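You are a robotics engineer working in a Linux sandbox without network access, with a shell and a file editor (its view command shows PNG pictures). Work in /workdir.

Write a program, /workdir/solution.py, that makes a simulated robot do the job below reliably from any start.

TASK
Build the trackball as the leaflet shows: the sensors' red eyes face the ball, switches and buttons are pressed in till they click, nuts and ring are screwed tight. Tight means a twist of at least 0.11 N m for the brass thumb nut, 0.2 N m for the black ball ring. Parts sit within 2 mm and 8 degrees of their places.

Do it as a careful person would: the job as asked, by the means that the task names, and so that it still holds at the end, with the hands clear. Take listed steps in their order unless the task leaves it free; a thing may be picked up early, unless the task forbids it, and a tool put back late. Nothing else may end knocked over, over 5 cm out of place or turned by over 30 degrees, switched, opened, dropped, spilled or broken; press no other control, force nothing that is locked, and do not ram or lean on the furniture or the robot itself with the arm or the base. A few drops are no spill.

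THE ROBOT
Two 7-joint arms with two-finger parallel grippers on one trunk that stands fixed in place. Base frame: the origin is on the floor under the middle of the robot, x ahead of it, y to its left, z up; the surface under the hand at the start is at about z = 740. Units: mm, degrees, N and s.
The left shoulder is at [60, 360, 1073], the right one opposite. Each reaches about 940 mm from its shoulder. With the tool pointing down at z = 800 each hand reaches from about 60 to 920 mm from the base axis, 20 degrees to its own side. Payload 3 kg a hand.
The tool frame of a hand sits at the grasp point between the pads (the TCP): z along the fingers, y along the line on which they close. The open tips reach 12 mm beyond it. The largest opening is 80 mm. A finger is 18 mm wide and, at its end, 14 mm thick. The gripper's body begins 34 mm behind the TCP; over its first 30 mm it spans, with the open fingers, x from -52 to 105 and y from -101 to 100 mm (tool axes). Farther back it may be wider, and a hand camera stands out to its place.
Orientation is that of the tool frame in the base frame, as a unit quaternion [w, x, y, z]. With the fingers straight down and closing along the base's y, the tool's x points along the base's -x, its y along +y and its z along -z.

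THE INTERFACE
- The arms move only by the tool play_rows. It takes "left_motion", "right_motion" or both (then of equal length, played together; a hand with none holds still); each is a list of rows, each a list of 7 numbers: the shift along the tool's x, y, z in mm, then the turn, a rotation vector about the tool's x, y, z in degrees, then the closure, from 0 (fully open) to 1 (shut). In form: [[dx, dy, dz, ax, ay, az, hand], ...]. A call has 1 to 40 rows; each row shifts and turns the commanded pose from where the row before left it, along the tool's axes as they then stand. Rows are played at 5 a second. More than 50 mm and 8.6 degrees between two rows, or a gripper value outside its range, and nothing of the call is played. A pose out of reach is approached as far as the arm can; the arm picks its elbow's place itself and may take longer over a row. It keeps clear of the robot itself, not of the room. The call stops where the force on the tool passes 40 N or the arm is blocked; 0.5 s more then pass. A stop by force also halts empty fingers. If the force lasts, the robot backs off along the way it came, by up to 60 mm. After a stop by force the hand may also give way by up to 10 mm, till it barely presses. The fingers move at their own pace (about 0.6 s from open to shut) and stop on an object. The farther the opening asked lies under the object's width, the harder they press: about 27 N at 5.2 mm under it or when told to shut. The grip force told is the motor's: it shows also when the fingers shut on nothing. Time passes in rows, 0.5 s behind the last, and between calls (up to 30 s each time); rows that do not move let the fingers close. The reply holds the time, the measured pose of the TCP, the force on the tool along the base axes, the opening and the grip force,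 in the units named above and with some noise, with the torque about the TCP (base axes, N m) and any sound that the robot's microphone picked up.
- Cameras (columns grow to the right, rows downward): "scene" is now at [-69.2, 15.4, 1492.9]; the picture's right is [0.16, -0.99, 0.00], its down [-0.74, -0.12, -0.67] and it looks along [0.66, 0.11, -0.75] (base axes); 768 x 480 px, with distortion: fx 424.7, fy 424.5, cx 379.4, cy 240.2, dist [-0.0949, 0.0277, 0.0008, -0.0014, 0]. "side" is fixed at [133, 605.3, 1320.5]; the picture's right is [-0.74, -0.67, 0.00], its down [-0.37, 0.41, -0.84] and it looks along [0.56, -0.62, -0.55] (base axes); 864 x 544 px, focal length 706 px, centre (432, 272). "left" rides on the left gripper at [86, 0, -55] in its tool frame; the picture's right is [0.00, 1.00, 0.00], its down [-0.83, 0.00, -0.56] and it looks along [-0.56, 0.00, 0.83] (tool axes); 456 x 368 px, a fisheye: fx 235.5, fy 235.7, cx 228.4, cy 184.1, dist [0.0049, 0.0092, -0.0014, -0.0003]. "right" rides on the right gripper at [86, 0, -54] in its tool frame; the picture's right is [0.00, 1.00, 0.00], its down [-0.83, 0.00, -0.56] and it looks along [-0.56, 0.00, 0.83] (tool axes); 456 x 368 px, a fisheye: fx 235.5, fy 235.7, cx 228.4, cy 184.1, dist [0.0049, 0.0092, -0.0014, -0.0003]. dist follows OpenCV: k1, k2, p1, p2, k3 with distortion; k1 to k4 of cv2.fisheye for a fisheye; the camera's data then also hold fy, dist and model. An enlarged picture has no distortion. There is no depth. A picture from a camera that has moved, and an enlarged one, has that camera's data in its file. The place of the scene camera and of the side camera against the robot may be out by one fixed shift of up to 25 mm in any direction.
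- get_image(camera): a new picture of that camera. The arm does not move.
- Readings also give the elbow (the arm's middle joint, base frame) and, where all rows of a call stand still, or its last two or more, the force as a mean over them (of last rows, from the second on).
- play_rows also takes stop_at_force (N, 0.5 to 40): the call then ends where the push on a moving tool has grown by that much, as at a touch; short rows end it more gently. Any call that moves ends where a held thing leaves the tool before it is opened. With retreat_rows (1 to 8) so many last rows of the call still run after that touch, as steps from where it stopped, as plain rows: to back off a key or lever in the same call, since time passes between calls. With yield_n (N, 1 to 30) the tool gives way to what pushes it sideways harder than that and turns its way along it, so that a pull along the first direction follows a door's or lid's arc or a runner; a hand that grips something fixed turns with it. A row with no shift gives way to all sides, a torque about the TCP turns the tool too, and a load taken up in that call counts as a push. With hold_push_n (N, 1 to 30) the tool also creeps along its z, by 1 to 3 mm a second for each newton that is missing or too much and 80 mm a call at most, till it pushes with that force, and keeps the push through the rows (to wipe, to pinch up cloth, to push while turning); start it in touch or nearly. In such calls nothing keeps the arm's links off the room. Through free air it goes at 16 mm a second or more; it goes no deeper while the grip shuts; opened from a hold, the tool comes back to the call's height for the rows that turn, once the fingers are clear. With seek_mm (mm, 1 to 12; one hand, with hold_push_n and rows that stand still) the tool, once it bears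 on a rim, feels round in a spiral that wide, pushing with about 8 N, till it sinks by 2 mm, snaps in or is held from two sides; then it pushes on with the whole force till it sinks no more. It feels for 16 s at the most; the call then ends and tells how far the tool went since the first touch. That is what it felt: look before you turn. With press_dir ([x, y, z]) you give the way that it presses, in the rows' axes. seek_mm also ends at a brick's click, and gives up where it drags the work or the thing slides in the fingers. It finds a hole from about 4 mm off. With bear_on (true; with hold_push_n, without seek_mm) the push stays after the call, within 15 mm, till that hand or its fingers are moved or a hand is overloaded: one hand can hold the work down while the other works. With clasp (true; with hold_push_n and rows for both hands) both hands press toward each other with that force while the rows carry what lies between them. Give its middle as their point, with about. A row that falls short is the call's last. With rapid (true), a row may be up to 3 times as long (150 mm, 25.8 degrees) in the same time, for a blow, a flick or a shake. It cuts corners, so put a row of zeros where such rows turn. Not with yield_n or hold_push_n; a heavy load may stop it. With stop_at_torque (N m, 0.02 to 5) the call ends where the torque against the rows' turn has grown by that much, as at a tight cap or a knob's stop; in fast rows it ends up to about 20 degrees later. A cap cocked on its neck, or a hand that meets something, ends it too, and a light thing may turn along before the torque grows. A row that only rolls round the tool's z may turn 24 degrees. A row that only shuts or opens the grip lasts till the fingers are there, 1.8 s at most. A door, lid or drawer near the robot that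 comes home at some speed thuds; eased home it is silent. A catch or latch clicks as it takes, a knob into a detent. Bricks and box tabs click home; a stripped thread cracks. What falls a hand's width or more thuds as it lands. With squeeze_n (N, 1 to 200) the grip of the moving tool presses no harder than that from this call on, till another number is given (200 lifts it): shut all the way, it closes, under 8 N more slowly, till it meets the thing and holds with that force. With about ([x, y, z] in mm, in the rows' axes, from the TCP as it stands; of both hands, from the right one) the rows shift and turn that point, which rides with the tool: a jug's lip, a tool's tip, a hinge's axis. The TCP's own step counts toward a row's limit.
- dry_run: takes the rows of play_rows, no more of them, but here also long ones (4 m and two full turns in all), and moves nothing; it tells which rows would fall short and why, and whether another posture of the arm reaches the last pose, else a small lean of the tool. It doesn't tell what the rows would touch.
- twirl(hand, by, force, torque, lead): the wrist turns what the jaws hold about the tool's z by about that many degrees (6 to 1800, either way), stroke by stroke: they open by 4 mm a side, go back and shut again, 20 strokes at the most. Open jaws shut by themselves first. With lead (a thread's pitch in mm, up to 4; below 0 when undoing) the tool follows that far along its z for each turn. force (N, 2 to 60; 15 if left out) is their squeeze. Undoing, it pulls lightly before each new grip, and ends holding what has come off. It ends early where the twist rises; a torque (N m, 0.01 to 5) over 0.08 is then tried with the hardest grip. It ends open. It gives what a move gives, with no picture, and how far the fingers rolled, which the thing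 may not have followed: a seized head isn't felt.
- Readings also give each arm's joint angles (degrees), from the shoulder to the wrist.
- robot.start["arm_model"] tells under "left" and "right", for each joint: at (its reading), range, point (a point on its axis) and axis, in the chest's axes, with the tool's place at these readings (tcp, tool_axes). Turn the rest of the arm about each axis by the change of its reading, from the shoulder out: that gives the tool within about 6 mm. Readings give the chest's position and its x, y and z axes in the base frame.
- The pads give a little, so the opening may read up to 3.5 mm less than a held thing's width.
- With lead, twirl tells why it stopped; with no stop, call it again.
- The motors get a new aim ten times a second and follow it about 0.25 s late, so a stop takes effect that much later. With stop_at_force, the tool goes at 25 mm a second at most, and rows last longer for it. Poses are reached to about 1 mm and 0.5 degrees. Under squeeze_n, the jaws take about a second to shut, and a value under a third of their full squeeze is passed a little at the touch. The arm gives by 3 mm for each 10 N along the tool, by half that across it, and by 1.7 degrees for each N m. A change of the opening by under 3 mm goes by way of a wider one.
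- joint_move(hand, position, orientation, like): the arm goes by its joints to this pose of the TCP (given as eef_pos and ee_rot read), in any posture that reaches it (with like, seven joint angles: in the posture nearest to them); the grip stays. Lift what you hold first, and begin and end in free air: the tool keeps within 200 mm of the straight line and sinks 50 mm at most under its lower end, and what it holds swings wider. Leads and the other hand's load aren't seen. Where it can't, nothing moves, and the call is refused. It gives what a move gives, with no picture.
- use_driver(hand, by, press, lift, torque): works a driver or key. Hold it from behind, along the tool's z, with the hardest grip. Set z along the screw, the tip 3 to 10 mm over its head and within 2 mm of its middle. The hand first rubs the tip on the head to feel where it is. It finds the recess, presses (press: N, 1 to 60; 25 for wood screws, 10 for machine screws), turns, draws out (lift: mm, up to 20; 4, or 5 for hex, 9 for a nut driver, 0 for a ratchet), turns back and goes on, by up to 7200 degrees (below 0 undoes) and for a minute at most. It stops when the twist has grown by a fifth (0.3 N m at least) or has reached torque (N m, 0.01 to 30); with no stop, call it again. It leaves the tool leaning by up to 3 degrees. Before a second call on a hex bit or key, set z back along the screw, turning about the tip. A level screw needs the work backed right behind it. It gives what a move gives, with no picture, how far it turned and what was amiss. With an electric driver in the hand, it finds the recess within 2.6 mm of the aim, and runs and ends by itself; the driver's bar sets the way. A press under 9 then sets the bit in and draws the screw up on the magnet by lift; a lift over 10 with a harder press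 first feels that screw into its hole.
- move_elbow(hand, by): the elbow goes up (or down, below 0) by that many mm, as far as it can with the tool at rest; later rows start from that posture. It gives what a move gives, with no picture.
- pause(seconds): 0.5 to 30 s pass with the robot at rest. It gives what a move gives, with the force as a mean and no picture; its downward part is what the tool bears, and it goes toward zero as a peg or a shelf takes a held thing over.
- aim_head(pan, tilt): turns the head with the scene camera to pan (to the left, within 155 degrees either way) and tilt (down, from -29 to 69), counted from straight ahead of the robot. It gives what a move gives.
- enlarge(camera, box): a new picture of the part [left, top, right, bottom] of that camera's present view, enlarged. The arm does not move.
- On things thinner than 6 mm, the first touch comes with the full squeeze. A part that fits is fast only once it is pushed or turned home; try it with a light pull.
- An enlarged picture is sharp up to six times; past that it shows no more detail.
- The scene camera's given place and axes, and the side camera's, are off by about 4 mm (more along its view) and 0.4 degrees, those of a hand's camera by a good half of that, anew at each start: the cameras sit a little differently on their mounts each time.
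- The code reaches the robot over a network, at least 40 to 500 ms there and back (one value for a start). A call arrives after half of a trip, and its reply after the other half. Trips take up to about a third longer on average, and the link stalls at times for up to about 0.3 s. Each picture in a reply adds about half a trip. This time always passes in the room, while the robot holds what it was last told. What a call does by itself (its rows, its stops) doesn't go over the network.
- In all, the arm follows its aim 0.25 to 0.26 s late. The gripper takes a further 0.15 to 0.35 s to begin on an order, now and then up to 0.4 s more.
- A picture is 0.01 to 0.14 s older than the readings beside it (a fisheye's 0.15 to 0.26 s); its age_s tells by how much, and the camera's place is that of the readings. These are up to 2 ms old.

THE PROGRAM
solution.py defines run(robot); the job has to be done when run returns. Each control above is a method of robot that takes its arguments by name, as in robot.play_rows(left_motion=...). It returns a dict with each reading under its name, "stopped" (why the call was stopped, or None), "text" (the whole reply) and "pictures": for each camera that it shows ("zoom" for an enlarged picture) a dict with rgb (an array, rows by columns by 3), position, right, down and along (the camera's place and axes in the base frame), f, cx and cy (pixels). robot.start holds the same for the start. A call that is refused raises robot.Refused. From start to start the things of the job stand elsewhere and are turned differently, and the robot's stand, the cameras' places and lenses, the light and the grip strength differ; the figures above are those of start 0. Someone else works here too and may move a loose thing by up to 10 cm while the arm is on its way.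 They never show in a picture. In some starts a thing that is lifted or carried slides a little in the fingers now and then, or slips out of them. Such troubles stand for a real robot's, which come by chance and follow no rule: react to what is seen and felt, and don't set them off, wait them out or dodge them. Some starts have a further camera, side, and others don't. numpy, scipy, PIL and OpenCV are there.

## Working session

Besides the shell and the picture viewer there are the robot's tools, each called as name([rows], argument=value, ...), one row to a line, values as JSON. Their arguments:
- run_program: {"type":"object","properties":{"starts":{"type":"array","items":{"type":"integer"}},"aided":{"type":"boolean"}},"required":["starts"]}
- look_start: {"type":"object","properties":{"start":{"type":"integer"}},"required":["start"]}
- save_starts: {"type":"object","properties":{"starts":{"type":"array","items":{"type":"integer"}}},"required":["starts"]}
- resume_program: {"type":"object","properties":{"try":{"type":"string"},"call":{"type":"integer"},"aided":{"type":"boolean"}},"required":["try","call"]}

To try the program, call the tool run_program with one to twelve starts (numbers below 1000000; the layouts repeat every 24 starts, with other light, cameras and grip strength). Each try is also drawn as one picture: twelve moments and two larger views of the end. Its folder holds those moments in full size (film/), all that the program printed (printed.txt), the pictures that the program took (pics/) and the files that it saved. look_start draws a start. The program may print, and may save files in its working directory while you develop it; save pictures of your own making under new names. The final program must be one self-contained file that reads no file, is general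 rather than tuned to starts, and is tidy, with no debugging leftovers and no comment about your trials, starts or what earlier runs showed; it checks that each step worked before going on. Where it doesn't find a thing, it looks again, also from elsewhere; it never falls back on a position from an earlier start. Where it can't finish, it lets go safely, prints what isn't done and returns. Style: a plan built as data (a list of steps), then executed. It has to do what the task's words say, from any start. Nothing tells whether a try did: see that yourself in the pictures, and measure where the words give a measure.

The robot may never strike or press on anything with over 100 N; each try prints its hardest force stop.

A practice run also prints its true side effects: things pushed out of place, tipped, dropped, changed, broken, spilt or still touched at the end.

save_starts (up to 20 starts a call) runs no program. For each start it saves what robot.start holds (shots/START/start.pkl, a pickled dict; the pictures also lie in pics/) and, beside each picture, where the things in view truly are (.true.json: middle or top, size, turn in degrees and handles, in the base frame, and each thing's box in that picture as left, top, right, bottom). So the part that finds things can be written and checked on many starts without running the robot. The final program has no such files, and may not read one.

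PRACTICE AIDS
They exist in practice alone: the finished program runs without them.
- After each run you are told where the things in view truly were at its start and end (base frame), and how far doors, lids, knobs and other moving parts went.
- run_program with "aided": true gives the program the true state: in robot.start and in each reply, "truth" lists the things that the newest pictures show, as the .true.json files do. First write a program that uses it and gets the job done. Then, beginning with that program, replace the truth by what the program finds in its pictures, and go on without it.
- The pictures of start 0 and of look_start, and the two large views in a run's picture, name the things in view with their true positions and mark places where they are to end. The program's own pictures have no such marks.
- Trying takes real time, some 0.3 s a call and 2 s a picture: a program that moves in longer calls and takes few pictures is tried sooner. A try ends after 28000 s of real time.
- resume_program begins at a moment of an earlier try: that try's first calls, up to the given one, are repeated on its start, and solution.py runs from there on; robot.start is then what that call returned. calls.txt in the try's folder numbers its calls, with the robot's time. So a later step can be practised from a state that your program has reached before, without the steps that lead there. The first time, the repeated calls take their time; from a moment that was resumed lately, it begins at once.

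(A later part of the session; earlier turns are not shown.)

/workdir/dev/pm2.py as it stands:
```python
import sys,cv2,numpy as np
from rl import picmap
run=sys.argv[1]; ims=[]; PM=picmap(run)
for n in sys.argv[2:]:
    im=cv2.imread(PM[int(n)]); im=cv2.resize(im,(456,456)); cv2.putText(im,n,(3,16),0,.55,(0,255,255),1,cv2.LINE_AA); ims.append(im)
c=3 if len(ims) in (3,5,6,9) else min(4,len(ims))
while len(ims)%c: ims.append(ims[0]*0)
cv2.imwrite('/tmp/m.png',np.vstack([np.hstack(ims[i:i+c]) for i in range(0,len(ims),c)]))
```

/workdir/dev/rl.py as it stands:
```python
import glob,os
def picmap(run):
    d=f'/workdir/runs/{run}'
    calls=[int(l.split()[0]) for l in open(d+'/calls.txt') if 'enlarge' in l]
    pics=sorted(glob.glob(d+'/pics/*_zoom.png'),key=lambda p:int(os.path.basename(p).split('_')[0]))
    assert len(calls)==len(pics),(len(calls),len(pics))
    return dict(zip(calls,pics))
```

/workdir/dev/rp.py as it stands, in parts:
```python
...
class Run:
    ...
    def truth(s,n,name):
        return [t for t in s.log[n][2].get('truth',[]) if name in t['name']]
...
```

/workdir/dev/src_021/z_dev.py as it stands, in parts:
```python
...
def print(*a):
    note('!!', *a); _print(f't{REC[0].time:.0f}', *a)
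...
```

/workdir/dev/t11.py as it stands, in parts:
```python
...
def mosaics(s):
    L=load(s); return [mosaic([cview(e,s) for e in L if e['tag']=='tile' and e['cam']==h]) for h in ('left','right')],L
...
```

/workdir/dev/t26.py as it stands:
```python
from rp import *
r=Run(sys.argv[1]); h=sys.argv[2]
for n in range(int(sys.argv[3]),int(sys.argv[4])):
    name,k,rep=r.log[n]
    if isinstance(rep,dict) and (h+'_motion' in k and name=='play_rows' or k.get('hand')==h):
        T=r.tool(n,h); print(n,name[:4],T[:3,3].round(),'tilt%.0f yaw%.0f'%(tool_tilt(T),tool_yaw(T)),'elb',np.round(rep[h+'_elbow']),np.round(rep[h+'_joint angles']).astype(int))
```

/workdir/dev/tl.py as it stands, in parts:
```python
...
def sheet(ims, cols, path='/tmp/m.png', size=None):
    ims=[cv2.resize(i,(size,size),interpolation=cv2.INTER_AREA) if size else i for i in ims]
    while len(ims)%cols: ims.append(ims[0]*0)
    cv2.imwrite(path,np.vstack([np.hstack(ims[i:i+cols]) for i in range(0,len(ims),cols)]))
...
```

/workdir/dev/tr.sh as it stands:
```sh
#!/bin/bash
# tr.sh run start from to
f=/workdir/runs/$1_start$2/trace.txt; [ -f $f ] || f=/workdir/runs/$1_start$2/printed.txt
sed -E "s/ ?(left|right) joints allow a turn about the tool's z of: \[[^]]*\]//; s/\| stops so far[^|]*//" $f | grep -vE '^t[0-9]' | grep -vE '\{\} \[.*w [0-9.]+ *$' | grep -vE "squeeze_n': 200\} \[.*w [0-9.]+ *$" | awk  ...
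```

run_program(starts=[24,25,26,27,28,29,30,31,32,33,34,35], aided=true)

```text
start 24: the program ran to its end; ended at 1006 s after 582 calls; force stops 0; side effects: none; picture: runs/022_start24/film.png
truly, at the start (base frame, mm): steel roller middle [568.0, 138.0, 759.0], turned -90.0 degrees; steel roller middle [616.0, 138.0, 759.0], turned -90.0 degrees; steel roller middle [664.0, 138.0, 759.0], turned -90.0 degrees; blue sensor middle [745.0, -107.0, 757.0], turned -140.0 degrees; blue sensor middle [644.0, -209.0, 757.0], turned 175.0 degrees; grey scroll wheel middle [732.0, 138.0, 763.0], turned -90.0 degrees; trackball cover middle [603.0, -110.0, 762.0], turned 89.0 degrees; yellow ball middle [792.0, 195.0, 769.0], turned -137.0 degrees; teal click switch middle [495.0, 189.0, 749.0], turned -169.0 degrees; teal click switch middle [704.0, 339.0, 749.0], turned 129.0 degrees; brass thumb nut middle [566.0, 180.0, 756.0], turned 80.0 degrees; brass thumb nut middle [593.0, -210.0, 756.0], turned -56.0 degrees; brass thumb nut middle [741.0, -11.0, 756.0], turned 1.0 degrees; black ball ring middle [760.0, -166.0, 752.0], turned -90.0 degrees; red button middle [397.0, 170.0, 749.0], turned -17.0 degrees; red button middle [498.0, 286.0, 749.0], turned -108.0 degrees
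truly, at the end (base frame, mm): steel roller middle [648.0, 2.0, 769.0], turned -29.0 degrees; steel roller middle [648.0, 38.0, 769.0], turned -149.0 degrees; steel roller middle [680.0, 20.0, 769.0], turned -89.0 degrees; blue sensor middle [677.0, 52.0, 769.0], turned -29.0 degrees; blue sensor middle [678.0, -12.0, 769.0], turned -149.0 degrees; grey scroll wheel middle [599.0, 19.0, 776.0], turned -89.0 degrees; trackball cover middle [632.0, 20.0, 774.0], turned -89.0 degrees; yellow ball middle [659.0, 20.0, 786.0], turned -150.0 degrees; teal click switch middle [598.0, 49.0, 768.0], turned -90.0 degrees; teal click switch middle [599.0, -11.0, 768.0], turned 90.0 degrees; brass thumb nut middle [566.0, 18.0, 794.0], turned 50.0 degrees; brass thumb nut middle [699.0, -18.0, 794.0], turned -144.0 degrees; brass thumb nut middle [698.0, 58.0, 794.0], turned 87.0 degrees; black ball ring middle [658.0, 20.0, 790.0], turned -79.0 degrees; red button middle [598.0, 49.0, 786.0], turned 28.0 degrees; red button middle [599.0, -11.0, 786.0], turned 167.0 degrees
t814 ball ring: the ring is no longer where it was
t1006 The trackball is built.

start 25: the program ran to its end; ended at 1034 s after 571 calls; force stops 0; side effects: none; picture: runs/022_start25/film.png
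truly, at the start (base frame, mm): steel roller middle [568.0, 138.0, 759.0], turned -90.0 degrees; steel roller middle [616.0, 138.0, 759.0], turned -90.0 degrees; steel roller middle [664.0, 138.0, 759.0], turned -90.0 degrees; blue sensor middle [493.0, 69.0, 750.0], turned 81.0 degrees; blue sensor middle [779.0, 61.0, 757.0], turned 30.0 degrees; grey scroll wheel middle [732.0, 138.0, 763.0], turned -90.0 degrees; trackball cover middle [518.0, -115.0, 761.0], turned -105.0 degrees; yellow ball middle [776.0, 258.0, 769.0], turned 177.0 degrees; teal click switch middle [697.0, 320.0, 749.0], turned 110.0 degrees; teal click switch middle [664.0, 262.0, 755.0], turned -68.0 degrees; brass thumb nut middle [775.0, 173.0, 756.0], turned -154.0 degrees; brass thumb nut middle [730.0, 178.0, 756.0], turned -88.0 degrees; brass thumb nut middle [610.0, -216.0, 756.0], turned 129.0 degrees; black ball ring middle [680.0, -190.0, 752.0], turned -87.0 degrees; red button middle [495.0, 362.0, 749.0], turned -139.0 degrees; red button middle [508.0, 22.0, 754.0], turned 42.0 degrees
truly, at the end (base frame, mm): steel roller middle [647.0, 4.0, 769.0], turned -29.0 degrees; steel roller middle [647.0, 40.0, 769.0], turned -149.0 degrees; steel roller middle [679.0, 22.0, 769.0], turned -89.0 degrees; blue sensor middle [676.0, -10.0, 769.0], turned -149.0 degrees; blue sensor middle [676.0, 54.0, 769.0], turned -29.0 degrees; grey scroll wheel middle [598.0, 21.0, 776.0], turned -89.0 degrees; trackball cover middle [632.0, 21.0, 774.0], turned -89.0 degrees; yellow ball middle [658.0, 22.0, 786.0], turned 162.0 degrees; teal click switch middle [598.0, -9.0, 768.0], turned 90.0 degrees; teal click switch middle [597.0, 51.0, 768.0], turned -90.0 degrees; brass thumb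 nut middle [697.0, 60.0, 794.0], turned -81.0 degrees; brass thumb nut middle [565.0, 21.0, 794.0], turned 7.0 degrees; brass thumb nut middle [698.0, -16.0, 794.0], turned 39.0 degrees; black ball ring middle [658.0, 22.0, 790.0], turned -13.0 degrees; red button middle [598.0, -9.0, 786.0], turned 122.0 degrees; red button middle [597.0, 51.0, 786.0], turned 28.0 degrees
t1034 The trackball is built.

start 26: the program ran to its end; ended at 1139 s after 642 calls; force stops 0; side effects: none; picture: runs/022_start26/film.png
truly, at the start (base frame, mm): steel roller middle [568.0, 138.0, 759.0], turned -90.0 degrees; steel roller middle [616.0, 138.0, 759.0], turned -90.0 degrees; steel roller middle [664.0, 138.0, 759.0], turned -90.0 degrees; blue sensor middle [634.0, -71.0, 757.0], turned -127.0 degrees; blue sensor middle [617.0, -170.0, 757.0], turned -15.0 degrees; grey scroll wheel middle [732.0, 138.0, 763.0], turned -90.0 degrees; trackball cover middle [524.0, -144.0, 762.0], turned -180.0 degrees; yellow ball middle [702.0, 278.0, 769.0], turned 68.0 degrees; teal click switch middle [762.0, 184.0, 755.0], turned -64.0 degrees; teal click switch middle [662.0, 188.0, 755.0], turned 93.0 degrees; brass thumb nut middle [785.0, -165.0, 756.0], turned 31.0 degrees; brass thumb nut middle [743.0, -223.0, 756.0], turned 102.0 degrees; brass thumb nut middle [490.0, -9.0, 749.0], turned 79.0 degrees; black ball ring middle [717.0, -109.0, 752.0], turned -48.0 degrees; red button middle [576.0, 328.0, 749.0], turned 27.0 degrees; red button middle [758.0, 18.0, 756.0], turned -42.0 degrees
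truly, at the end (base frame, mm): steel roller middle [650.0, 1.0, 769.0], turned -31.0 degrees; steel roller middle [650.0, 38.0, 769.0], turned -151.0 degrees; steel roller middle [682.0, 19.0, 769.0], turned -91.0 degrees; blue sensor middle [680.0, 51.0, 769.0], turned -31.0 degrees; blue sensor middle [678.0, -13.0, 769.0], turned -151.0 degrees; grey scroll wheel middle [601.0, 20.0, 776.0], turned -91.0 degrees; trackball cover middle [635.0, 19.0, 774.0], turned -91.0 degrees; yellow ball middle [661.0, 19.0, 786.0], turned 52.0 degrees; teal click switch middle [600.0, -10.0, 768.0], turned -91.0 degrees; teal click switch middle [601.0, 50.0, 768.0], turned 88.0 degrees; brass thumb nut middle [701.0, 56.0, 794.0], turned -151.0 degrees; brass thumb nut middle [700.0, -20.0, 794.0], turned -119.0 degrees; brass thumb nut middle [568.0, 21.0, 794.0], turned 174.0 degrees; black ball ring middle [661.0, 19.0, 790.0], turned -9.0 degrees; red button middle [600.0, -10.0, 786.0], turned 7.0 degrees; red button middle [601.0, 50.0, 786.0], turned 6.0 degrees
t738 thumb nut 3: the nut is no longer where it was
t1139 The trackball is built.

start 27: the program ran to its end; ended at 1279 s after 623 calls; force stops 0; side effects: none; picture: runs/022_start27/film.png
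truly, at the start (base frame, mm): steel roller middle [568.0, 38.0, 759.0], turned -90.0 degrees; steel roller middle [616.0, 38.0, 759.0], turned -90.0 degrees; steel roller middle [664.0, 38.0, 759.0], turned -90.0 degrees; blue sensor middle [500.0, 23.0, 749.0], turned 2.0 degrees; blue sensor middle [695.0, 62.0, 757.0], turned 70.0 degrees; grey scroll wheel middle [732.0, 38.0, 763.0], turned -90.0 degrees; trackball cover middle [618.0, -230.0, 762.0], turned -90.0 degrees; yellow ball middle [497.0, 140.0, 762.0], turned -113.0 degrees; teal click switch middle [477.0, 29.0, 749.0], turned -73.0 degrees; teal click switch middle [731.0, 90.0, 755.0], turned 47.0 degrees; brass thumb nut middle [799.0, -53.0, 756.0], turned 38.0 degrees; brass thumb nut middle [608.0, -328.0, 756.0], turned 140.0 degrees; brass thumb nut middle [799.0, -119.0, 756.0], turned -92.0 degrees; black ball ring middle [768.0, -293.0, 752.0], turned -124.0 degrees; red button middle [538.0, 217.0, 749.0], turned 138.0 degrees; red button middle [635.0, 255.0, 749.0], turned -53.0 degrees
truly, at the end (base frame, mm): steel roller middle [650.0, -97.0, 769.0], turned 150.0 degrees; steel roller middle [650.0, -60.0, 769.0], turned -150.0 degrees; steel roller middle [681.0, -79.0, 769.0], turned -90.0 degrees; blue sensor middle [678.0, -111.0, 769.0], turned -150.0 degrees; blue sensor middle [679.0, -47.0, 769.0], turned -30.0 degrees; grey scroll wheel middle [600.0, -79.0, 776.0], turned -90.0 degrees; trackball cover middle [634.0, -79.0, 774.0], turned -90.0 degrees; yellow ball middle [660.0, -79.0, 786.0], turned -129.0 degrees; teal click switch middle [600.0, -49.0, 768.0], turned -90.0 degrees; teal click switch middle [600.0, -109.0, 768.0], turned 89.0 degrees; brass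 thumb nut middle [567.0, -79.0, 794.0], turned 61.0 degrees; brass thumb nut middle [700.0, -117.0, 794.0], turned 13.0 degrees; brass thumb nut middle [700.0, -41.0, 794.0], turned 99.0 degrees; black ball ring middle [660.0, -79.0, 790.0], turned -143.0 degrees; red button middle [600.0, -49.0, 786.0], turned 118.0 degrees; red button middle [600.0, -109.0, 786.0], turned -139.0 degrees
t403 switch 2: the switch is no longer where it was
t1278 The trackball is built.

start 28: the program ran to its end; ended at 1013 s after 581 calls; force stops 0; side effects: none; picture: runs/022_start28/film.png
truly, at the start (base frame, mm): steel roller middle [568.0, 138.0, 759.0], turned -90.0 degrees; steel roller middle [616.0, 138.0, 759.0], turned -90.0 degrees; steel roller middle [664.0, 138.0, 759.0], turned -90.0 degrees; blue sensor middle [497.0, 142.0, 750.0], turned 6.0 degrees; blue sensor middle [724.0, -96.0, 757.0], turned -88.0 degrees; grey scroll wheel middle [732.0, 138.0, 763.0], turned -90.0 degrees; trackball cover middle [529.0, -141.0, 762.0], turned -28.0 degrees; yellow ball middle [491.0, 270.0, 762.0], turned -131.0 degrees; teal click switch middle [674.0, 180.0, 755.0], turned -143.0 degrees; teal click switch middle [701.0, 356.0, 749.0], turned 149.0 degrees; brass thumb nut middle [694.0, -201.0, 756.0], turned -12.0 degrees; brass thumb nut middle [783.0, 25.0, 756.0], turned 162.0 degrees; brass thumb nut middle [644.0, -87.0, 756.0], turned 38.0 degrees; black ball ring middle [774.0, -201.0, 752.0], turned -79.0 degrees; red button middle [511.0, 71.0, 752.0], turned 109.0 degrees; red button middle [783.0, 231.0, 756.0], turned -138.0 degrees
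truly, at the end (base frame, mm): steel roller middle [650.0, 2.0, 769.0], turned -30.0 degrees; steel roller middle [650.0, 38.0, 769.0], turned -150.0 degrees; steel roller middle [681.0, 20.0, 769.0], turned -90.0 degrees; blue sensor middle [679.0, -12.0, 769.0], turned -150.0 degrees; blue sensor middle [679.0, 52.0, 769.0], turned -30.0 degrees; grey scroll wheel middle [601.0, 20.0, 776.0], turned -89.0 degrees; trackball cover middle [634.0, 21.0, 774.0], turned -90.0 degrees; yellow ball middle [660.0, 20.0, 786.0], turned -146.0 degrees; teal click switch middle [600.0, 50.0, 768.0], turned -90.0 degrees; teal click switch middle [601.0, -10.0, 768.0], turned 90.0 degrees; brass thumb nut middle [701.0, -18.0, 794.0], turned -94.0 degrees; brass thumb nut middle [700.0, 58.0, 794.0], turned 30.0 degrees; brass thumb nut middle [567.0, 20.0, 794.0], turned 50.0 degrees; black ball ring middle [660.0, 21.0, 790.0], turned -109.0 degrees; red button middle [600.0, 51.0, 786.0], turned 169.0 degrees; red button middle [600.0, -9.0, 786.0], turned 163.0 degrees
t1013 The trackball is built.

start 29: the program ran to its end; ended at 1117 s after 600 calls; force stops 0; side effects: none; picture: runs/022_start29/film.png
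truly, at the start (base frame, mm): steel roller middle [568.0, 38.0, 759.0], turned -90.0 degrees; steel roller middle [616.0, 38.0, 759.0], turned -90.0 degrees; steel roller middle [664.0, 38.0, 759.0], turned -90.0 degrees; blue sensor middle [806.0, -150.0, 757.0], turned -68.0 degrees; blue sensor middle [804.0, -47.0, 757.0], turned 153.0 degrees; grey scroll wheel middle [732.0, 38.0, 763.0], turned -90.0 degrees; trackball cover middle [528.0, -266.0, 762.0], turned 113.0 degrees; yellow ball middle [506.0, 210.0, 762.0], turned 85.0 degrees; teal click switch middle [450.0, 93.0, 749.0], turned -65.0 degrees; teal click switch middle [659.0, 233.0, 749.0], turned -139.0 degrees; brass thumb nut middle [740.0, -120.0, 756.0], turned 2.0 degrees; brass thumb nut middle [735.0, -152.0, 756.0], turned -84.0 degrees; brass thumb nut middle [766.0, -20.0, 756.0], turned -177.0 degrees; black ball ring middle [747.0, -253.0, 752.0], turned -90.0 degrees; red button middle [660.0, 125.0, 758.0], turned -90.0 degrees; red button middle [653.0, 181.0, 758.0], turned 49.0 degrees
truly, at the end (base frame, mm): steel roller middle [650.0, -97.0, 769.0], turned -31.0 degrees; steel roller middle [650.0, -61.0, 769.0], turned -151.0 degrees; steel roller middle [682.0, -79.0, 769.0], turned -91.0 degrees; blue sensor middle [679.0, -111.0, 769.0], turned -151.0 degrees; blue sensor middle [680.0, -47.0, 769.0], turned -31.0 degrees; grey scroll wheel middle [601.0, -78.0, 776.0], turned -91.0 degrees; trackball cover middle [635.0, -78.0, 774.0], turned -91.0 degrees; yellow ball middle [661.0, -79.0, 786.0], turned 69.0 degrees; teal click switch middle [601.0, -48.0, 768.0], turned -91.0 degrees; teal click switch middle [600.0, -108.0, 768.0], turned -92.0 degrees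; brass thumb nut middle [568.0, -77.0, 794.0], turned 167.0 degrees; brass thumb nut middle [700.0, -118.0, 794.0], turned -64.0 degrees; brass thumb nut middle [701.0, -42.0, 794.0], turned -25.0 degrees; black ball ring middle [661.0, -79.0, 790.0], turned -31.0 degrees; red button middle [601.0, -47.0, 786.0], turned -97.0 degrees; red button middle [600.0, -107.0, 786.0], turned 21.0 degrees
t1117 The trackball is built.

start 30: the program ran to its end; ended at 1033 s after 586 calls; force stops 0; side effects: none; picture: runs/022_start30/film.png
truly, at the start (base frame, mm): steel roller middle [568.0, 38.0, 759.0], turned -90.0 degrees; steel roller middle [616.0, 38.0, 759.0], turned -90.0 degrees; steel roller middle [664.0, 38.0, 759.0], turned -90.0 degrees; blue sensor middle [749.0, 173.0, 757.0], turned -22.0 degrees; blue sensor middle [525.0, 25.0, 757.0], turned -113.0 degrees; grey scroll wheel middle [732.0, 38.0, 763.0], turned -90.0 degrees; trackball cover middle [591.0, -212.0, 762.0], turned 87.0 degrees; yellow ball middle [550.0, 115.0, 769.0], turned -62.0 degrees; teal click switch middle [548.0, 176.0, 755.0], turned -107.0 degrees; teal click switch middle [748.0, -8.0, 755.0], turned -165.0 degrees; brass thumb nut middle [799.0, 85.0, 756.0], turned 21.0 degrees; brass thumb nut middle [805.0, -95.0, 756.0], turned 93.0 degrees; brass thumb nut middle [497.0, -91.0, 749.0], turned 141.0 degrees; black ball ring middle [765.0, -295.0, 752.0], turned 164.0 degrees; red button middle [788.0, 131.0, 756.0], turned 14.0 degrees; red button middle [700.0, 219.0, 749.0], turned -90.0 degrees
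truly, at the end (base frame, mm): steel roller middle [648.0, -97.0, 769.0], turned -30.0 degrees; steel roller middle [649.0, -60.0, 769.0], turned -150.0 degrees; steel roller middle [680.0, -79.0, 769.0], turned -90.0 degrees; blue sensor middle [677.0, -111.0, 769.0], turned -150.0 degrees; blue sensor middle [678.0, -47.0, 769.0], turned -30.0 degrees; grey scroll wheel middle [599.0, -78.0, 776.0], turned -89.0 degrees; trackball cover middle [632.0, -78.0, 774.0], turned -90.0 degrees; yellow ball middle [659.0, -79.0, 786.0], turned -77.0 degrees; teal click switch middle [599.0, -109.0, 768.0], turned 89.0 degrees; teal click switch middle [599.0, -49.0, 768.0], turned -90.0 degrees; brass thumb nut middle [699.0, -117.0, 794.0], turned -38.0 degrees; brass thumb nut middle [699.0, -41.0, 794.0], turned 65.0 degrees; brass thumb nut middle [566.0, -79.0, 794.0], turned -5.0 degrees; black ball ring middle [658.0, -78.0, 790.0], turned 126.0 degrees; red button middle [598.0, -48.0, 786.0], turned -22.0 degrees; red button middle [598.0, -108.0, 786.0], turned 129.0 degrees
t1033 The trackball is built.

start 31: the program ran to its end; ended at 1100 s after 620 calls; force stops 0; side effects: none; picture: runs/022_start31/film.png
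truly, at the start (base frame, mm): steel roller middle [568.0, 238.0, 759.0], turned -90.0 degrees; steel roller middle [616.0, 238.0, 759.0], turned -90.0 degrees; steel roller middle [664.0, 238.0, 759.0], turned -90.0 degrees; blue sensor middle [744.0, -135.0, 757.0], turned 177.0 degrees; blue sensor middle [650.0, 198.0, 757.0], turned 81.0 degrees; grey scroll wheel middle [732.0, 238.0, 763.0], turned -90.0 degrees; trackball cover middle [568.0, -7.0, 762.0], turned 87.0 degrees; yellow ball middle [501.0, 423.0, 762.0], turned -48.0 degrees; teal click switch middle [751.0, 163.0, 755.0], turned -45.0 degrees; teal click switch middle [500.0, 156.0, 749.0], turned 142.0 degrees; brass thumb nut middle [728.0, 42.0, 756.0], turned 131.0 degrees; brass thumb nut middle [738.0, 80.0, 756.0], turned -126.0 degrees; brass thumb nut middle [656.0, -121.0, 756.0], turned -124.0 degrees; black ball ring middle [760.0, -66.0, 752.0], turned -90.0 degrees; red button middle [505.0, 297.0, 749.0], turned 59.0 degrees; red button middle [502.0, 218.0, 754.0], turned 88.0 degrees
truly, at the end (base frame, mm): steel roller middle [646.0, 99.0, 769.0], turned -30.0 degrees; steel roller middle [646.0, 136.0, 769.0], turned -150.0 degrees; steel roller middle [678.0, 117.0, 769.0], turned -90.0 degrees; blue sensor middle [675.0, 86.0, 769.0], turned -150.0 degrees; blue sensor middle [675.0, 150.0, 769.0], turned -30.0 degrees; grey scroll wheel middle [597.0, 118.0, 776.0], turned -90.0 degrees; trackball cover middle [631.0, 118.0, 774.0], turned -90.0 degrees; yellow ball middle [657.0, 118.0, 786.0], turned -78.0 degrees; teal click switch middle [597.0, 88.0, 768.0], turned -90.0 degrees; teal click switch middle [596.0, 148.0, 768.0], turned 90.0 degrees; brass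 thumb nut middle [696.0, 156.0, 794.0], turned -90.0 degrees; brass thumb nut middle [564.0, 118.0, 794.0], turned -99.0 degrees; brass thumb nut middle [697.0, 80.0, 794.0], turned 108.0 degrees; black ball ring middle [657.0, 118.0, 790.0], turned -126.0 degrees; red button middle [597.0, 147.0, 786.0], turned 66.0 degrees; red button middle [597.0, 87.0, 786.0], turned 3.0 degrees
t1100 The trackball is built.

start 32: the program ran to its end; ended at 1271 s after 735 calls; force stops 0; side effects: none; picture: runs/022_start32/film.png
truly, at the start (base frame, mm): steel roller middle [568.0, 38.0, 759.0], turned -90.0 degrees; steel roller middle [616.0, 38.0, 759.0], turned -90.0 degrees; steel roller middle [664.0, 38.0, 759.0], turned -90.0 degrees; blue sensor middle [503.0, -131.0, 744.0], turned 62.0 degrees; blue sensor middle [707.0, -180.0, 757.0], turned 68.0 degrees; grey scroll wheel middle [732.0, 38.0, 763.0], turned -90.0 degrees; trackball cover middle [545.0, -231.0, 762.0], turned 84.0 degrees; yellow ball middle [660.0, 198.0, 773.0], turned -95.0 degrees; teal click switch middle [530.0, -98.0, 755.0], turned -45.0 degrees; teal click switch middle [470.0, -24.0, 749.0], turned -119.0 degrees; brass thumb nut middle [737.0, -117.0, 756.0], turned 77.0 degrees; brass thumb nut middle [764.0, -190.0, 756.0], turned -90.0 degrees; brass thumb nut middle [777.0, -102.0, 756.0], turned -4.0 degrees; black ball ring middle [760.0, -266.0, 752.0], turned -90.0 degrees; red button middle [511.0, 176.0, 752.0], turned 176.0 degrees; red button middle [745.0, 176.0, 756.0], turned -179.0 degrees
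truly, at the end (base frame, mm): steel roller middle [650.0, -97.0, 769.0], turned -30.0 degrees; steel roller middle [650.0, -61.0, 769.0], turned -150.0 degrees; steel roller middle [681.0, -80.0, 769.0], turned -90.0 degrees; blue sensor middle [679.0, -111.0, 769.0], turned -151.0 degrees; blue sensor middle [679.0, -48.0, 769.0], turned -30.0 degrees; grey scroll wheel middle [600.0, -79.0, 776.0], turned -91.0 degrees; trackball cover middle [634.0, -79.0, 774.0], turned -91.0 degrees; yellow ball middle [660.0, -79.0, 786.0], turned -111.0 degrees; teal click switch middle [601.0, -49.0, 768.0], turned -91.0 degrees; teal click switch middle [600.0, -109.0, 768.0], turned 89.0 degrees; brass thumb nut middle [700.0, -118.0, 794.0], turned 139.0 degrees; brass thumb nut middle [701.0, -42.0, 794.0], turned 67.0 degrees; brass thumb nut middle [567.0, -79.0, 794.0], turned -158.0 degrees; black ball ring middle [660.0, -79.0, 790.0], turned -112.0 degrees; red button middle [600.0, -48.0, 786.0], turned -170.0 degrees; red button middle [600.0, -108.0, 786.0], turned 161.0 degrees
t413 thumb nut 1: the fingers shut to 0.1 mm on the nut
t472 thumb nut 1: the nut is no longer in the fingers
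t858 thumb nut 3: the nut is no longer in the fingers
t1271 The trackball is built.

start 33: the program ran to its end; ended at 1646 s after 952 calls; force stops 0; side effects: none; picture: runs/022_start33/film.png
truly, at the start (base frame, mm): steel roller middle [618.0, 238.0, 759.0], turned -90.0 degrees; steel roller middle [666.0, 238.0, 759.0], turned -90.0 degrees; steel roller middle [714.0, 238.0, 759.0], turned -90.0 degrees; blue sensor middle [585.0, 274.0, 757.0], turned -126.0 degrees; blue sensor middle [784.0, 18.0, 757.0], turned -57.0 degrees; grey scroll wheel middle [782.0, 238.0, 763.0], turned -90.0 degrees; trackball cover middle [668.0, -30.0, 762.0], turned -90.0 degrees; yellow ball middle [649.0, 366.0, 769.0], turned -37.0 degrees; teal click switch middle [434.0, 311.0, 749.0], turned -93.0 degrees; teal click switch middle [749.0, 473.0, 749.0], turned 20.0 degrees; brass thumb nut middle [609.0, -114.0, 756.0], turned 38.0 degrees; brass thumb nut middle [688.0, -116.0, 756.0], turned -111.0 degrees; brass thumb nut middle [834.0, 99.0, 756.0], turned -63.0 degrees; black ball ring middle [800.0, -76.0, 752.0], turned -122.0 degrees; red button middle [809.0, 381.0, 757.0], turned -135.0 degrees; red button middle [555.0, 119.0, 753.0], turned 85.0 degrees
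truly, at the end (base frame, mm): steel roller middle [697.0, 100.0, 769.0], turned -30.0 degrees; steel roller middle [697.0, 136.0, 769.0], turned -150.0 degrees; steel roller middle [728.0, 118.0, 769.0], turned -90.0 degrees; blue sensor middle [726.0, 150.0, 769.0], turned -30.0 degrees; blue sensor middle [725.0, 86.0, 769.0], turned -150.0 degrees; grey scroll wheel middle [648.0, 118.0, 776.0], turned -90.0 degrees; trackball cover middle [681.0, 118.0, 774.0], turned -90.0 degrees; yellow ball middle [707.0, 118.0, 786.0], turned -53.0 degrees; teal click switch middle [648.0, 149.0, 768.0], turned 89.0 degrees; teal click switch middle [647.0, 89.0, 768.0], turned -91.0 degrees; brass thumb nut middle [747.0, 80.0, 794.0], turned 137.0 degrees; brass thumb nut middle [748.0, 156.0, 794.0], turned 15.0 degrees; brass thumb nut middle [614.0, 119.0, 794.0], turned 130.0 degrees; black ball ring middle [707.0, 118.0, 790.0], turned -137.0 degrees; red button middle [646.0, 88.0, 786.0], turned 146.0 degrees; red button middle [647.0, 148.0, 786.0], turned 61.0 degrees
t6 find the chassis and the parts: the board and the chassis are not both to be seen
t308 scroll wheel: no loose wheel is to be seen
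t871 thumb nut 2: the nut can't be brought into a grip that fits
t1646 The trackball is built.

start 34: the program ran to its end; ended at 1287 s after 589 calls; force stops 0; side effects: none; picture: runs/022_start34/film.png
truly, at the start (base frame, mm): steel roller middle [568.0, 38.0, 759.0], turned -90.0 degrees; steel roller middle [616.0, 38.0, 759.0], turned -90.0 degrees; steel roller middle [664.0, 38.0, 759.0], turned -90.0 degrees; blue sensor middle [796.0, -43.0, 757.0], turned -39.0 degrees; blue sensor middle [792.0, -334.0, 757.0], turned -109.0 degrees; grey scroll wheel middle [732.0, 38.0, 763.0], turned -90.0 degrees; trackball cover middle [618.0, -230.0, 762.0], turned -90.0 degrees; yellow ball middle [504.0, 27.0, 762.0], turned -106.0 degrees; teal click switch middle [751.0, 170.0, 755.0], turned -138.0 degrees; teal click switch middle [513.0, 215.0, 749.0], turned -115.0 degrees; brass thumb nut middle [496.0, -101.0, 749.0], turned -63.0 degrees; brass thumb nut middle [592.0, -7.0, 756.0], turned 91.0 degrees; brass thumb nut middle [789.0, -192.0, 756.0], turned 9.0 degrees; black ball ring middle [780.0, -265.0, 752.0], turned -7.0 degrees; red button middle [432.0, 60.0, 749.0], turned -110.0 degrees; red button middle [506.0, 107.0, 749.0], turned 109.0 degrees
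truly, at the end (base frame, mm): steel roller middle [650.0, -98.0, 769.0], turned -31.0 degrees; steel roller middle [651.0, -62.0, 769.0], turned -151.0 degrees; steel roller middle [682.0, -81.0, 769.0], turned -91.0 degrees; blue sensor middle [680.0, -48.0, 769.0], turned -31.0 degrees; blue sensor middle [679.0, -113.0, 769.0], turned -151.0 degrees; grey scroll wheel middle [601.0, -80.0, 776.0], turned -91.0 degrees; trackball cover middle [634.0, -80.0, 774.0], turned -91.0 degrees; yellow ball middle [661.0, -80.0, 786.0], turned -122.0 degrees; teal click switch middle [601.0, -50.0, 768.0], turned -90.0 degrees; teal click switch middle [601.0, -110.0, 768.0], turned 89.0 degrees; brass thumb nut middle [568.0, -79.0, 794.0], turned 65.0 degrees; brass thumb nut middle [701.0, -43.0, 794.0], turned -170.0 degrees; brass thumb nut middle [700.0, -119.0, 794.0], turned -165.0 degrees; black ball ring middle [660.0, -81.0, 790.0], turned -23.0 degrees; red button middle [600.0, -110.0, 786.0], turned -160.0 degrees; red button middle [601.0, -50.0, 786.0], turned 161.0 degrees
t1287 The trackball is built.

start 35: the program ran to its end; ended at 133 s after 91 calls; force stops 0; side effects: none; picture: runs/022_start35/film.png
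truly, at the start (base frame, mm): steel roller middle [568.0, 38.0, 759.0], turned -90.0 degrees; steel roller middle [616.0, 38.0, 759.0], turned -90.0 degrees; steel roller middle [664.0, 38.0, 759.0], turned -90.0 degrees; blue sensor middle [804.0, -159.0, 757.0], turned 81.0 degrees; blue sensor middle [608.0, -7.0, 757.0], turned 72.0 degrees; grey scroll wheel middle [732.0, 38.0, 763.0], turned -90.0 degrees; trackball cover middle [539.0, -246.0, 762.0], turned -133.0 degrees; yellow ball middle [491.0, 79.0, 762.0], turned -138.0 degrees; teal click switch middle [512.0, -129.0, 752.0], turned -22.0 degrees; teal click switch middle [679.0, -165.0, 755.0], turned 22.0 degrees; brass thumb nut middle [751.0, -99.0, 756.0], turned 83.0 degrees; brass thumb nut middle [703.0, -230.0, 756.0], turned -156.0 degrees; brass thumb nut middle [508.0, -58.0, 749.0], turned 91.0 degrees; black ball ring middle [740.0, -293.0, 752.0], turned 87.0 degrees; red button middle [596.0, 241.0, 749.0], turned 52.0 degrees; red button middle [644.0, 217.0, 749.0], turned -92.0 degrees
truly, at the end (base frame, mm): steel roller middle [568.0, 38.0, 759.0], turned -90.0 degrees; steel roller middle [616.0, 38.0, 759.0], turned -90.0 degrees; steel roller middle [677.0, -77.0, 777.0], turned -96.0 degrees; blue sensor middle [804.0, -159.0, 757.0], turned 81.0 degrees; blue sensor middle [608.0, -7.0, 757.0], turned 72.0 degrees; grey scroll wheel middle [732.0, 38.0, 763.0], turned -90.0 degrees; trackball cover middle [539.0, -246.0, 762.0], turned -133.0 degrees; yellow ball middle [491.0, 79.0, 762.0], turned -138.0 degrees; teal click switch middle [512.0, -129.0, 752.0], turned -22.0 degrees; teal click switch middle [679.0, -165.0, 755.0], turned 22.0 degrees; brass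 thumb nut middle [751.0, -99.0, 756.0], turned 83.0 degrees; brass thumb nut middle [703.0, -230.0, 756.0], turned -156.0 degrees; brass thumb nut middle [508.0, -58.0, 749.0], turned 91.0 degrees; black ball ring middle [740.0, -293.0, 752.0], turned 87.0 degrees; red button middle [596.0, 241.0, 749.0], turned 52.0 degrees; red button middle [644.0, 217.0, 749.0], turned -92.0 degrees
t59 roller 1: the chassis is not where it was
t72 roller 1: the board and the chassis are not both to be seen
t84 roller 1: the board and the chassis are not both to be seen
t96 roller 1: the board and the chassis are not both to be seen
t107 roller 1: the board and the chassis are not both to be seen
t118 roller 1: the board and the chassis are not both to be seen
t133 Not done: roller 1, roller 2, roller 3, sensor 1, sensor 2, scroll wheel, switch 1, switch 2, look over the inside, cover, thumb nut 1, thumb nut 2, thumb nut 3, ball, ball ring, button 1, button 2, look over the trackball
```

```bash
cd /workdir/dev; ./tr.sh 022 35 0 60 250; python3 - <<'E'
from rp import *
ims=[]
for run in ('022_start35','022_start33'):
    r=Run(run); 
    for v,_ in r.mosaics(12): ims.append(v.rgb[100:780,200:1000,::-1].clip(0,255).astype(np.uint8))
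sheet(ims,2)
E
```

```text
[12 t6] stock True [632.01 -80.03 759.39   0.     0.     0.19] [('cover', 538, -246, 0.99), ('ball', 492, 77, 0.91), ('ring', 737, -293, 0.71), ('button', 597, 242, 0.96), ('button', 646, 218, 0.93), ('sensor', 804, -159, 0.88), ('sensor', 611, -8, 0
[12 t6] == fit roller 1
[18 t32]   recognise roller 2 q0.93 [664.39  37.7  758.8 ] tilt 0
[19 t32]   grasp left c13 [664.39  37.71 765.8 ] tilt0 wind-17 w10 op26 direct True
[23 t40]      l {'stop_at_force': 6} [663.5, 39.1, 763.5] F [0.6, -0.3, -0.1] Tz 0.01 w 25.8 
[26 t44]   load True q0.75 [-1.36 -0.16  4.8 ] w 8.8 tilt 0.3
[28 t46]   load True q0.79 [-1.38 -0.17  4.83] w 8.8 tilt 0.1
[29 t46]   chassis q0.94 254 [633.05 -80.09 759.07   0.03  -0.04   0.33]
[29 t46]   goal [679.71 -78.48 773.54] tilt 0.4 off [-0.61  2.28 41.86]
[31 t51]      l {'stop_at_force': 6} [679.6, -80.1, 788.3] F [0.5, -0.2, -0.8] Tz 0.0 w 8.8 
[32 t51]   load True q0.89 [-1.45 -0.15  4.85] w 8.8 tilt 0.2
[33 t51]   chassis q0.92 239 [632.97 -80.04 759.05   0.02  -0.02   0.32]
[33 t51]   goal [679.62 -78.36 773.53] tilt 0.4 off [-0.02 -1.74 14.77]
[34 t55]      l {'stop_at_force': 5} [679.1, -78.6, 773.7] F [-0.5, -2.5, 2.9] Tz -0.01 w 8.8 
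[37 t59] !! roller 1: the chassis is not where it was
[37 t59] == recover roller 1
[49 t72] stock False
[49 t72] !! roller 1: the board and the chassis are not both to be seen
[49 t72] == recover roller 1
[59 t84] stock False
[59 t84] !! roller 1: the board and the chassis are not both to be seen
[59 t84] == recover roller 1
```

View /tmp/m.png

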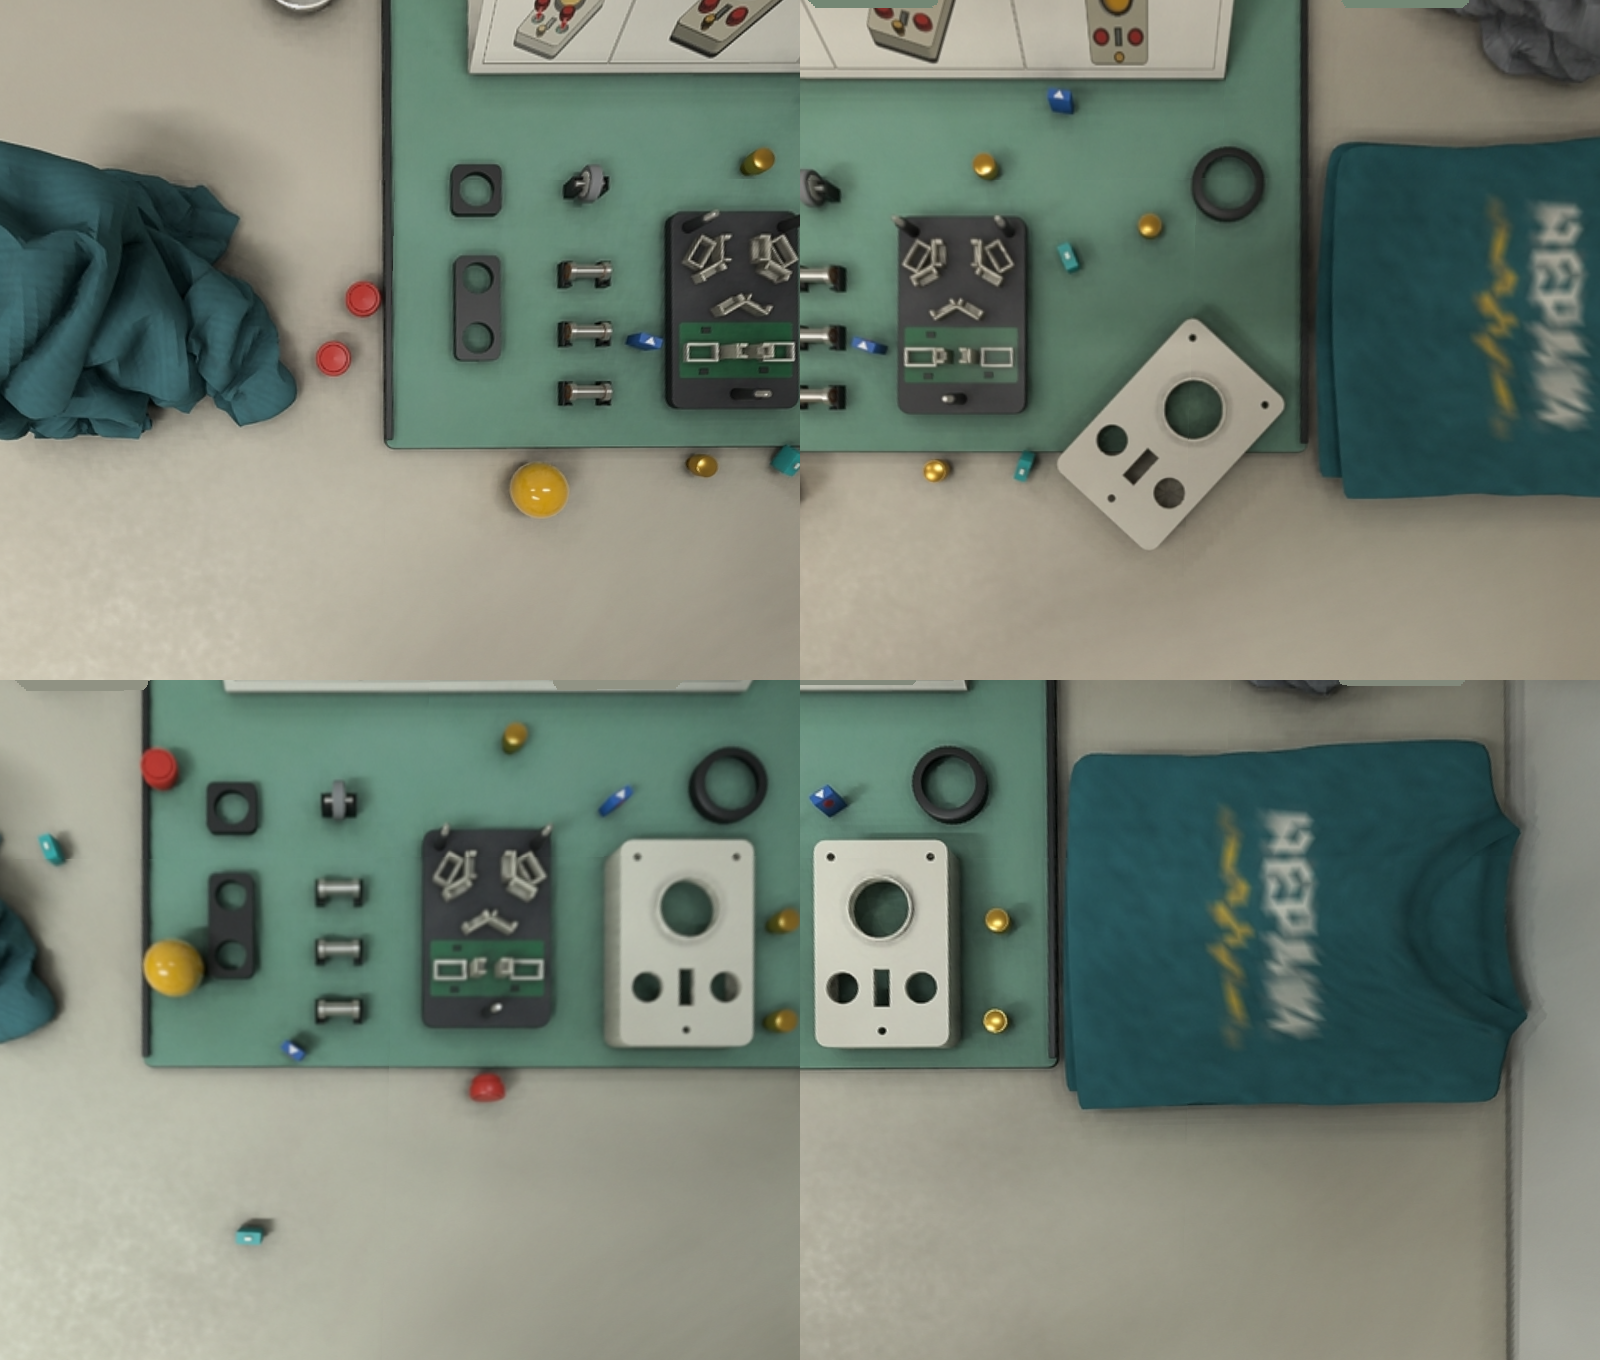

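```bash
cd /workdir/dev; python3 pm2.py 022_start35 22 26 33 37 44 47; python3 t26.py 022_start35 left 18 40; python3 - <<'E'
from rp import *
r=Run('022_start35')
for n in range(20,39):
    e=r.log[n]; print(n,e[0],{k:v for k,v in e[1].items() if 'motion' not in k},e[2].get('left_force'),e[2].get('left_width'),[(t['centre'],t['tilt']) for t in r.truth(n,'roller') if t['centre'][0]>650])
E
```

```text
20 play [666.  37. 799.] tilt1 yaw-90 elb [ 333.  278. 1230.] [ 11  47  20  93 -20  44 -50]
22 play [663.  37. 784.] tilt0 yaw-90 elb [ 339.  277. 1224.] [ 12  48  19  93 -21  42 -49]
23 play [664.  39. 764.] tilt0 yaw-90 elb [ 344.  274. 1209.] [ 12  51  18  92 -22  40 -49]
24 play [663.  39. 764.] tilt0 yaw-89 elb [ 344.  274. 1209.] [ 12  51  18  92 -22  40 -49]
25 play [664.  39. 799.] tilt0 yaw-89 elb [ 335.  280. 1230.] [ 11  47  20  93 -20  44 -50]
27 play [679. -76. 815.] tilt0 yaw-90 elb [ 338.  214. 1170.] [ 22  59  19  68 -20  57 -46]
30 play [680. -79. 816.] tilt0 yaw-90 elb [ 336.  218. 1166.] [ 23  59  19  67 -20  57 -46]
31 play [680. -80. 788.] tilt0 yaw-90 elb [ 342.  213. 1151.] [ 23  62  19  66 -20  55 -46]
34 play [679. -79. 774.] tilt1 yaw-90 elb [ 341.  207. 1144.] [ 24  64  18  65 -21  54 -45]
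35 play [680. -77. 772.] tilt1 yaw-90 elb [ 338.  208. 1145.] [ 24  64  18  65 -21  54 -45]
36 play [679. -77. 822.] tilt1 yaw-90 elb [ 335.  215. 1172.] [ 23  58  19  68 -20  57 -45]
38 play [679. -77. 823.] tilt1 yaw-90 elb [ 335.  216. 1176.] [ 23  58  19  68 -20  58 -46]
39 play [679. -77. 871.] tilt1 yaw-90 elb [ 326.  221. 1198.] [ 22  54  20  68 -19  62 -46]
20 play_rows {} [0.2, 0.3, 1.1] 25.8 [([664.0, 38.0, 759.0], 11)]
21 enlarge {'camera': 'left', 'box': [166, 171, 284, 266]} None None [([664.0, 38.0, 759.0], 11)]
22 play_rows {} [-0.2, 0.2, 0.2] 25.8 [([664.0, 38.0, 759.0], 11)]
23 play_rows {'stop_at_force': 6} [0.6, -0.3, -0.1] 25.8 [([664.0, 38.0, 759.0], 11)]
24 play_rows {'squeeze_n': 200} [-0.2, -0.7, 0.3] 8.8 [([663.0, 38.0, 759.0], 15)]
25 play_rows {} [0.1, 0.1, -0.9] 8.8 [([663.0, 38.0, 794.0], 16)]
26 enlarge {'camera': 'left', 'box': [159, 221, 299, 334]} None None [([663.0, 38.0, 794.0], 16)]
27 play_rows {} [-0.2, 0.5, -0.8] 8.8 [([679.0, -77.0, 811.0], 16)]
28 enlarge {'camera': 'left', 'box': [159, 221, 298, 333]} None None [([679.0, -77.0, 811.0], 16)]
29 enlarge {'camera': 'left', 'box': [101, 116, 354, 320]} None None [([679.0, -77.0, 811.0], 16)]
30 play_rows {} [-0.6, 0.6, -0.3] 8.8 [([680.0, -80.0, 811.0], 16)]
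31 play_rows {'stop_at_force': 6} [0.5, -0.2, -0.8] 8.8 [([679.0, -81.0, 783.0], 16)]
32 enlarge {'camera': 'left', 'box': [159, 221, 298, 333]} None None [([680.0, -81.0, 783.0], 16)]
33 enlarge {'camera': 'left', 'box': [114, 157, 343, 342]} None None [([680.0, -81.0, 784.0], 16)]
34 play_rows {'stop_at_force': 5} [-0.5, -2.5, 2.9] 8.8 [([679.0, -80.0, 769.0], 16)]
35 play_rows {'squeeze_n': 200} [1.3, 2.7, -0.8] 19.7 [([679.0, -80.0, 769.0], 15)]
36 play_rows {} [0.3, -0.8, -6.2] 20.1 [([677.0, -80.0, 815.0], 23)]
37 enlarge {'camera': 'left', 'box': [136, 135, 319, 283]} None None [([677.0, -81.0, 815.0], 23)]
38 play_rows {'squeeze_n': 200} [-0.7, -0.2, 0.3] 19.9 [([677.0, -77.0, 777.0], 16)]Traceback (most recent call last):
  File "/workdir/dev/pm2.py", line 5, in <module>
    im=cv2.imread(PM[int(n)]); im=cv2.resize(im,(456,456)); cv2.putText(im,n,(3,16),0,.55,(0,255,255),1,cv2.LINE_AA); ims.append(im)
                  ~~^^^^^^^^
KeyError: 22
```

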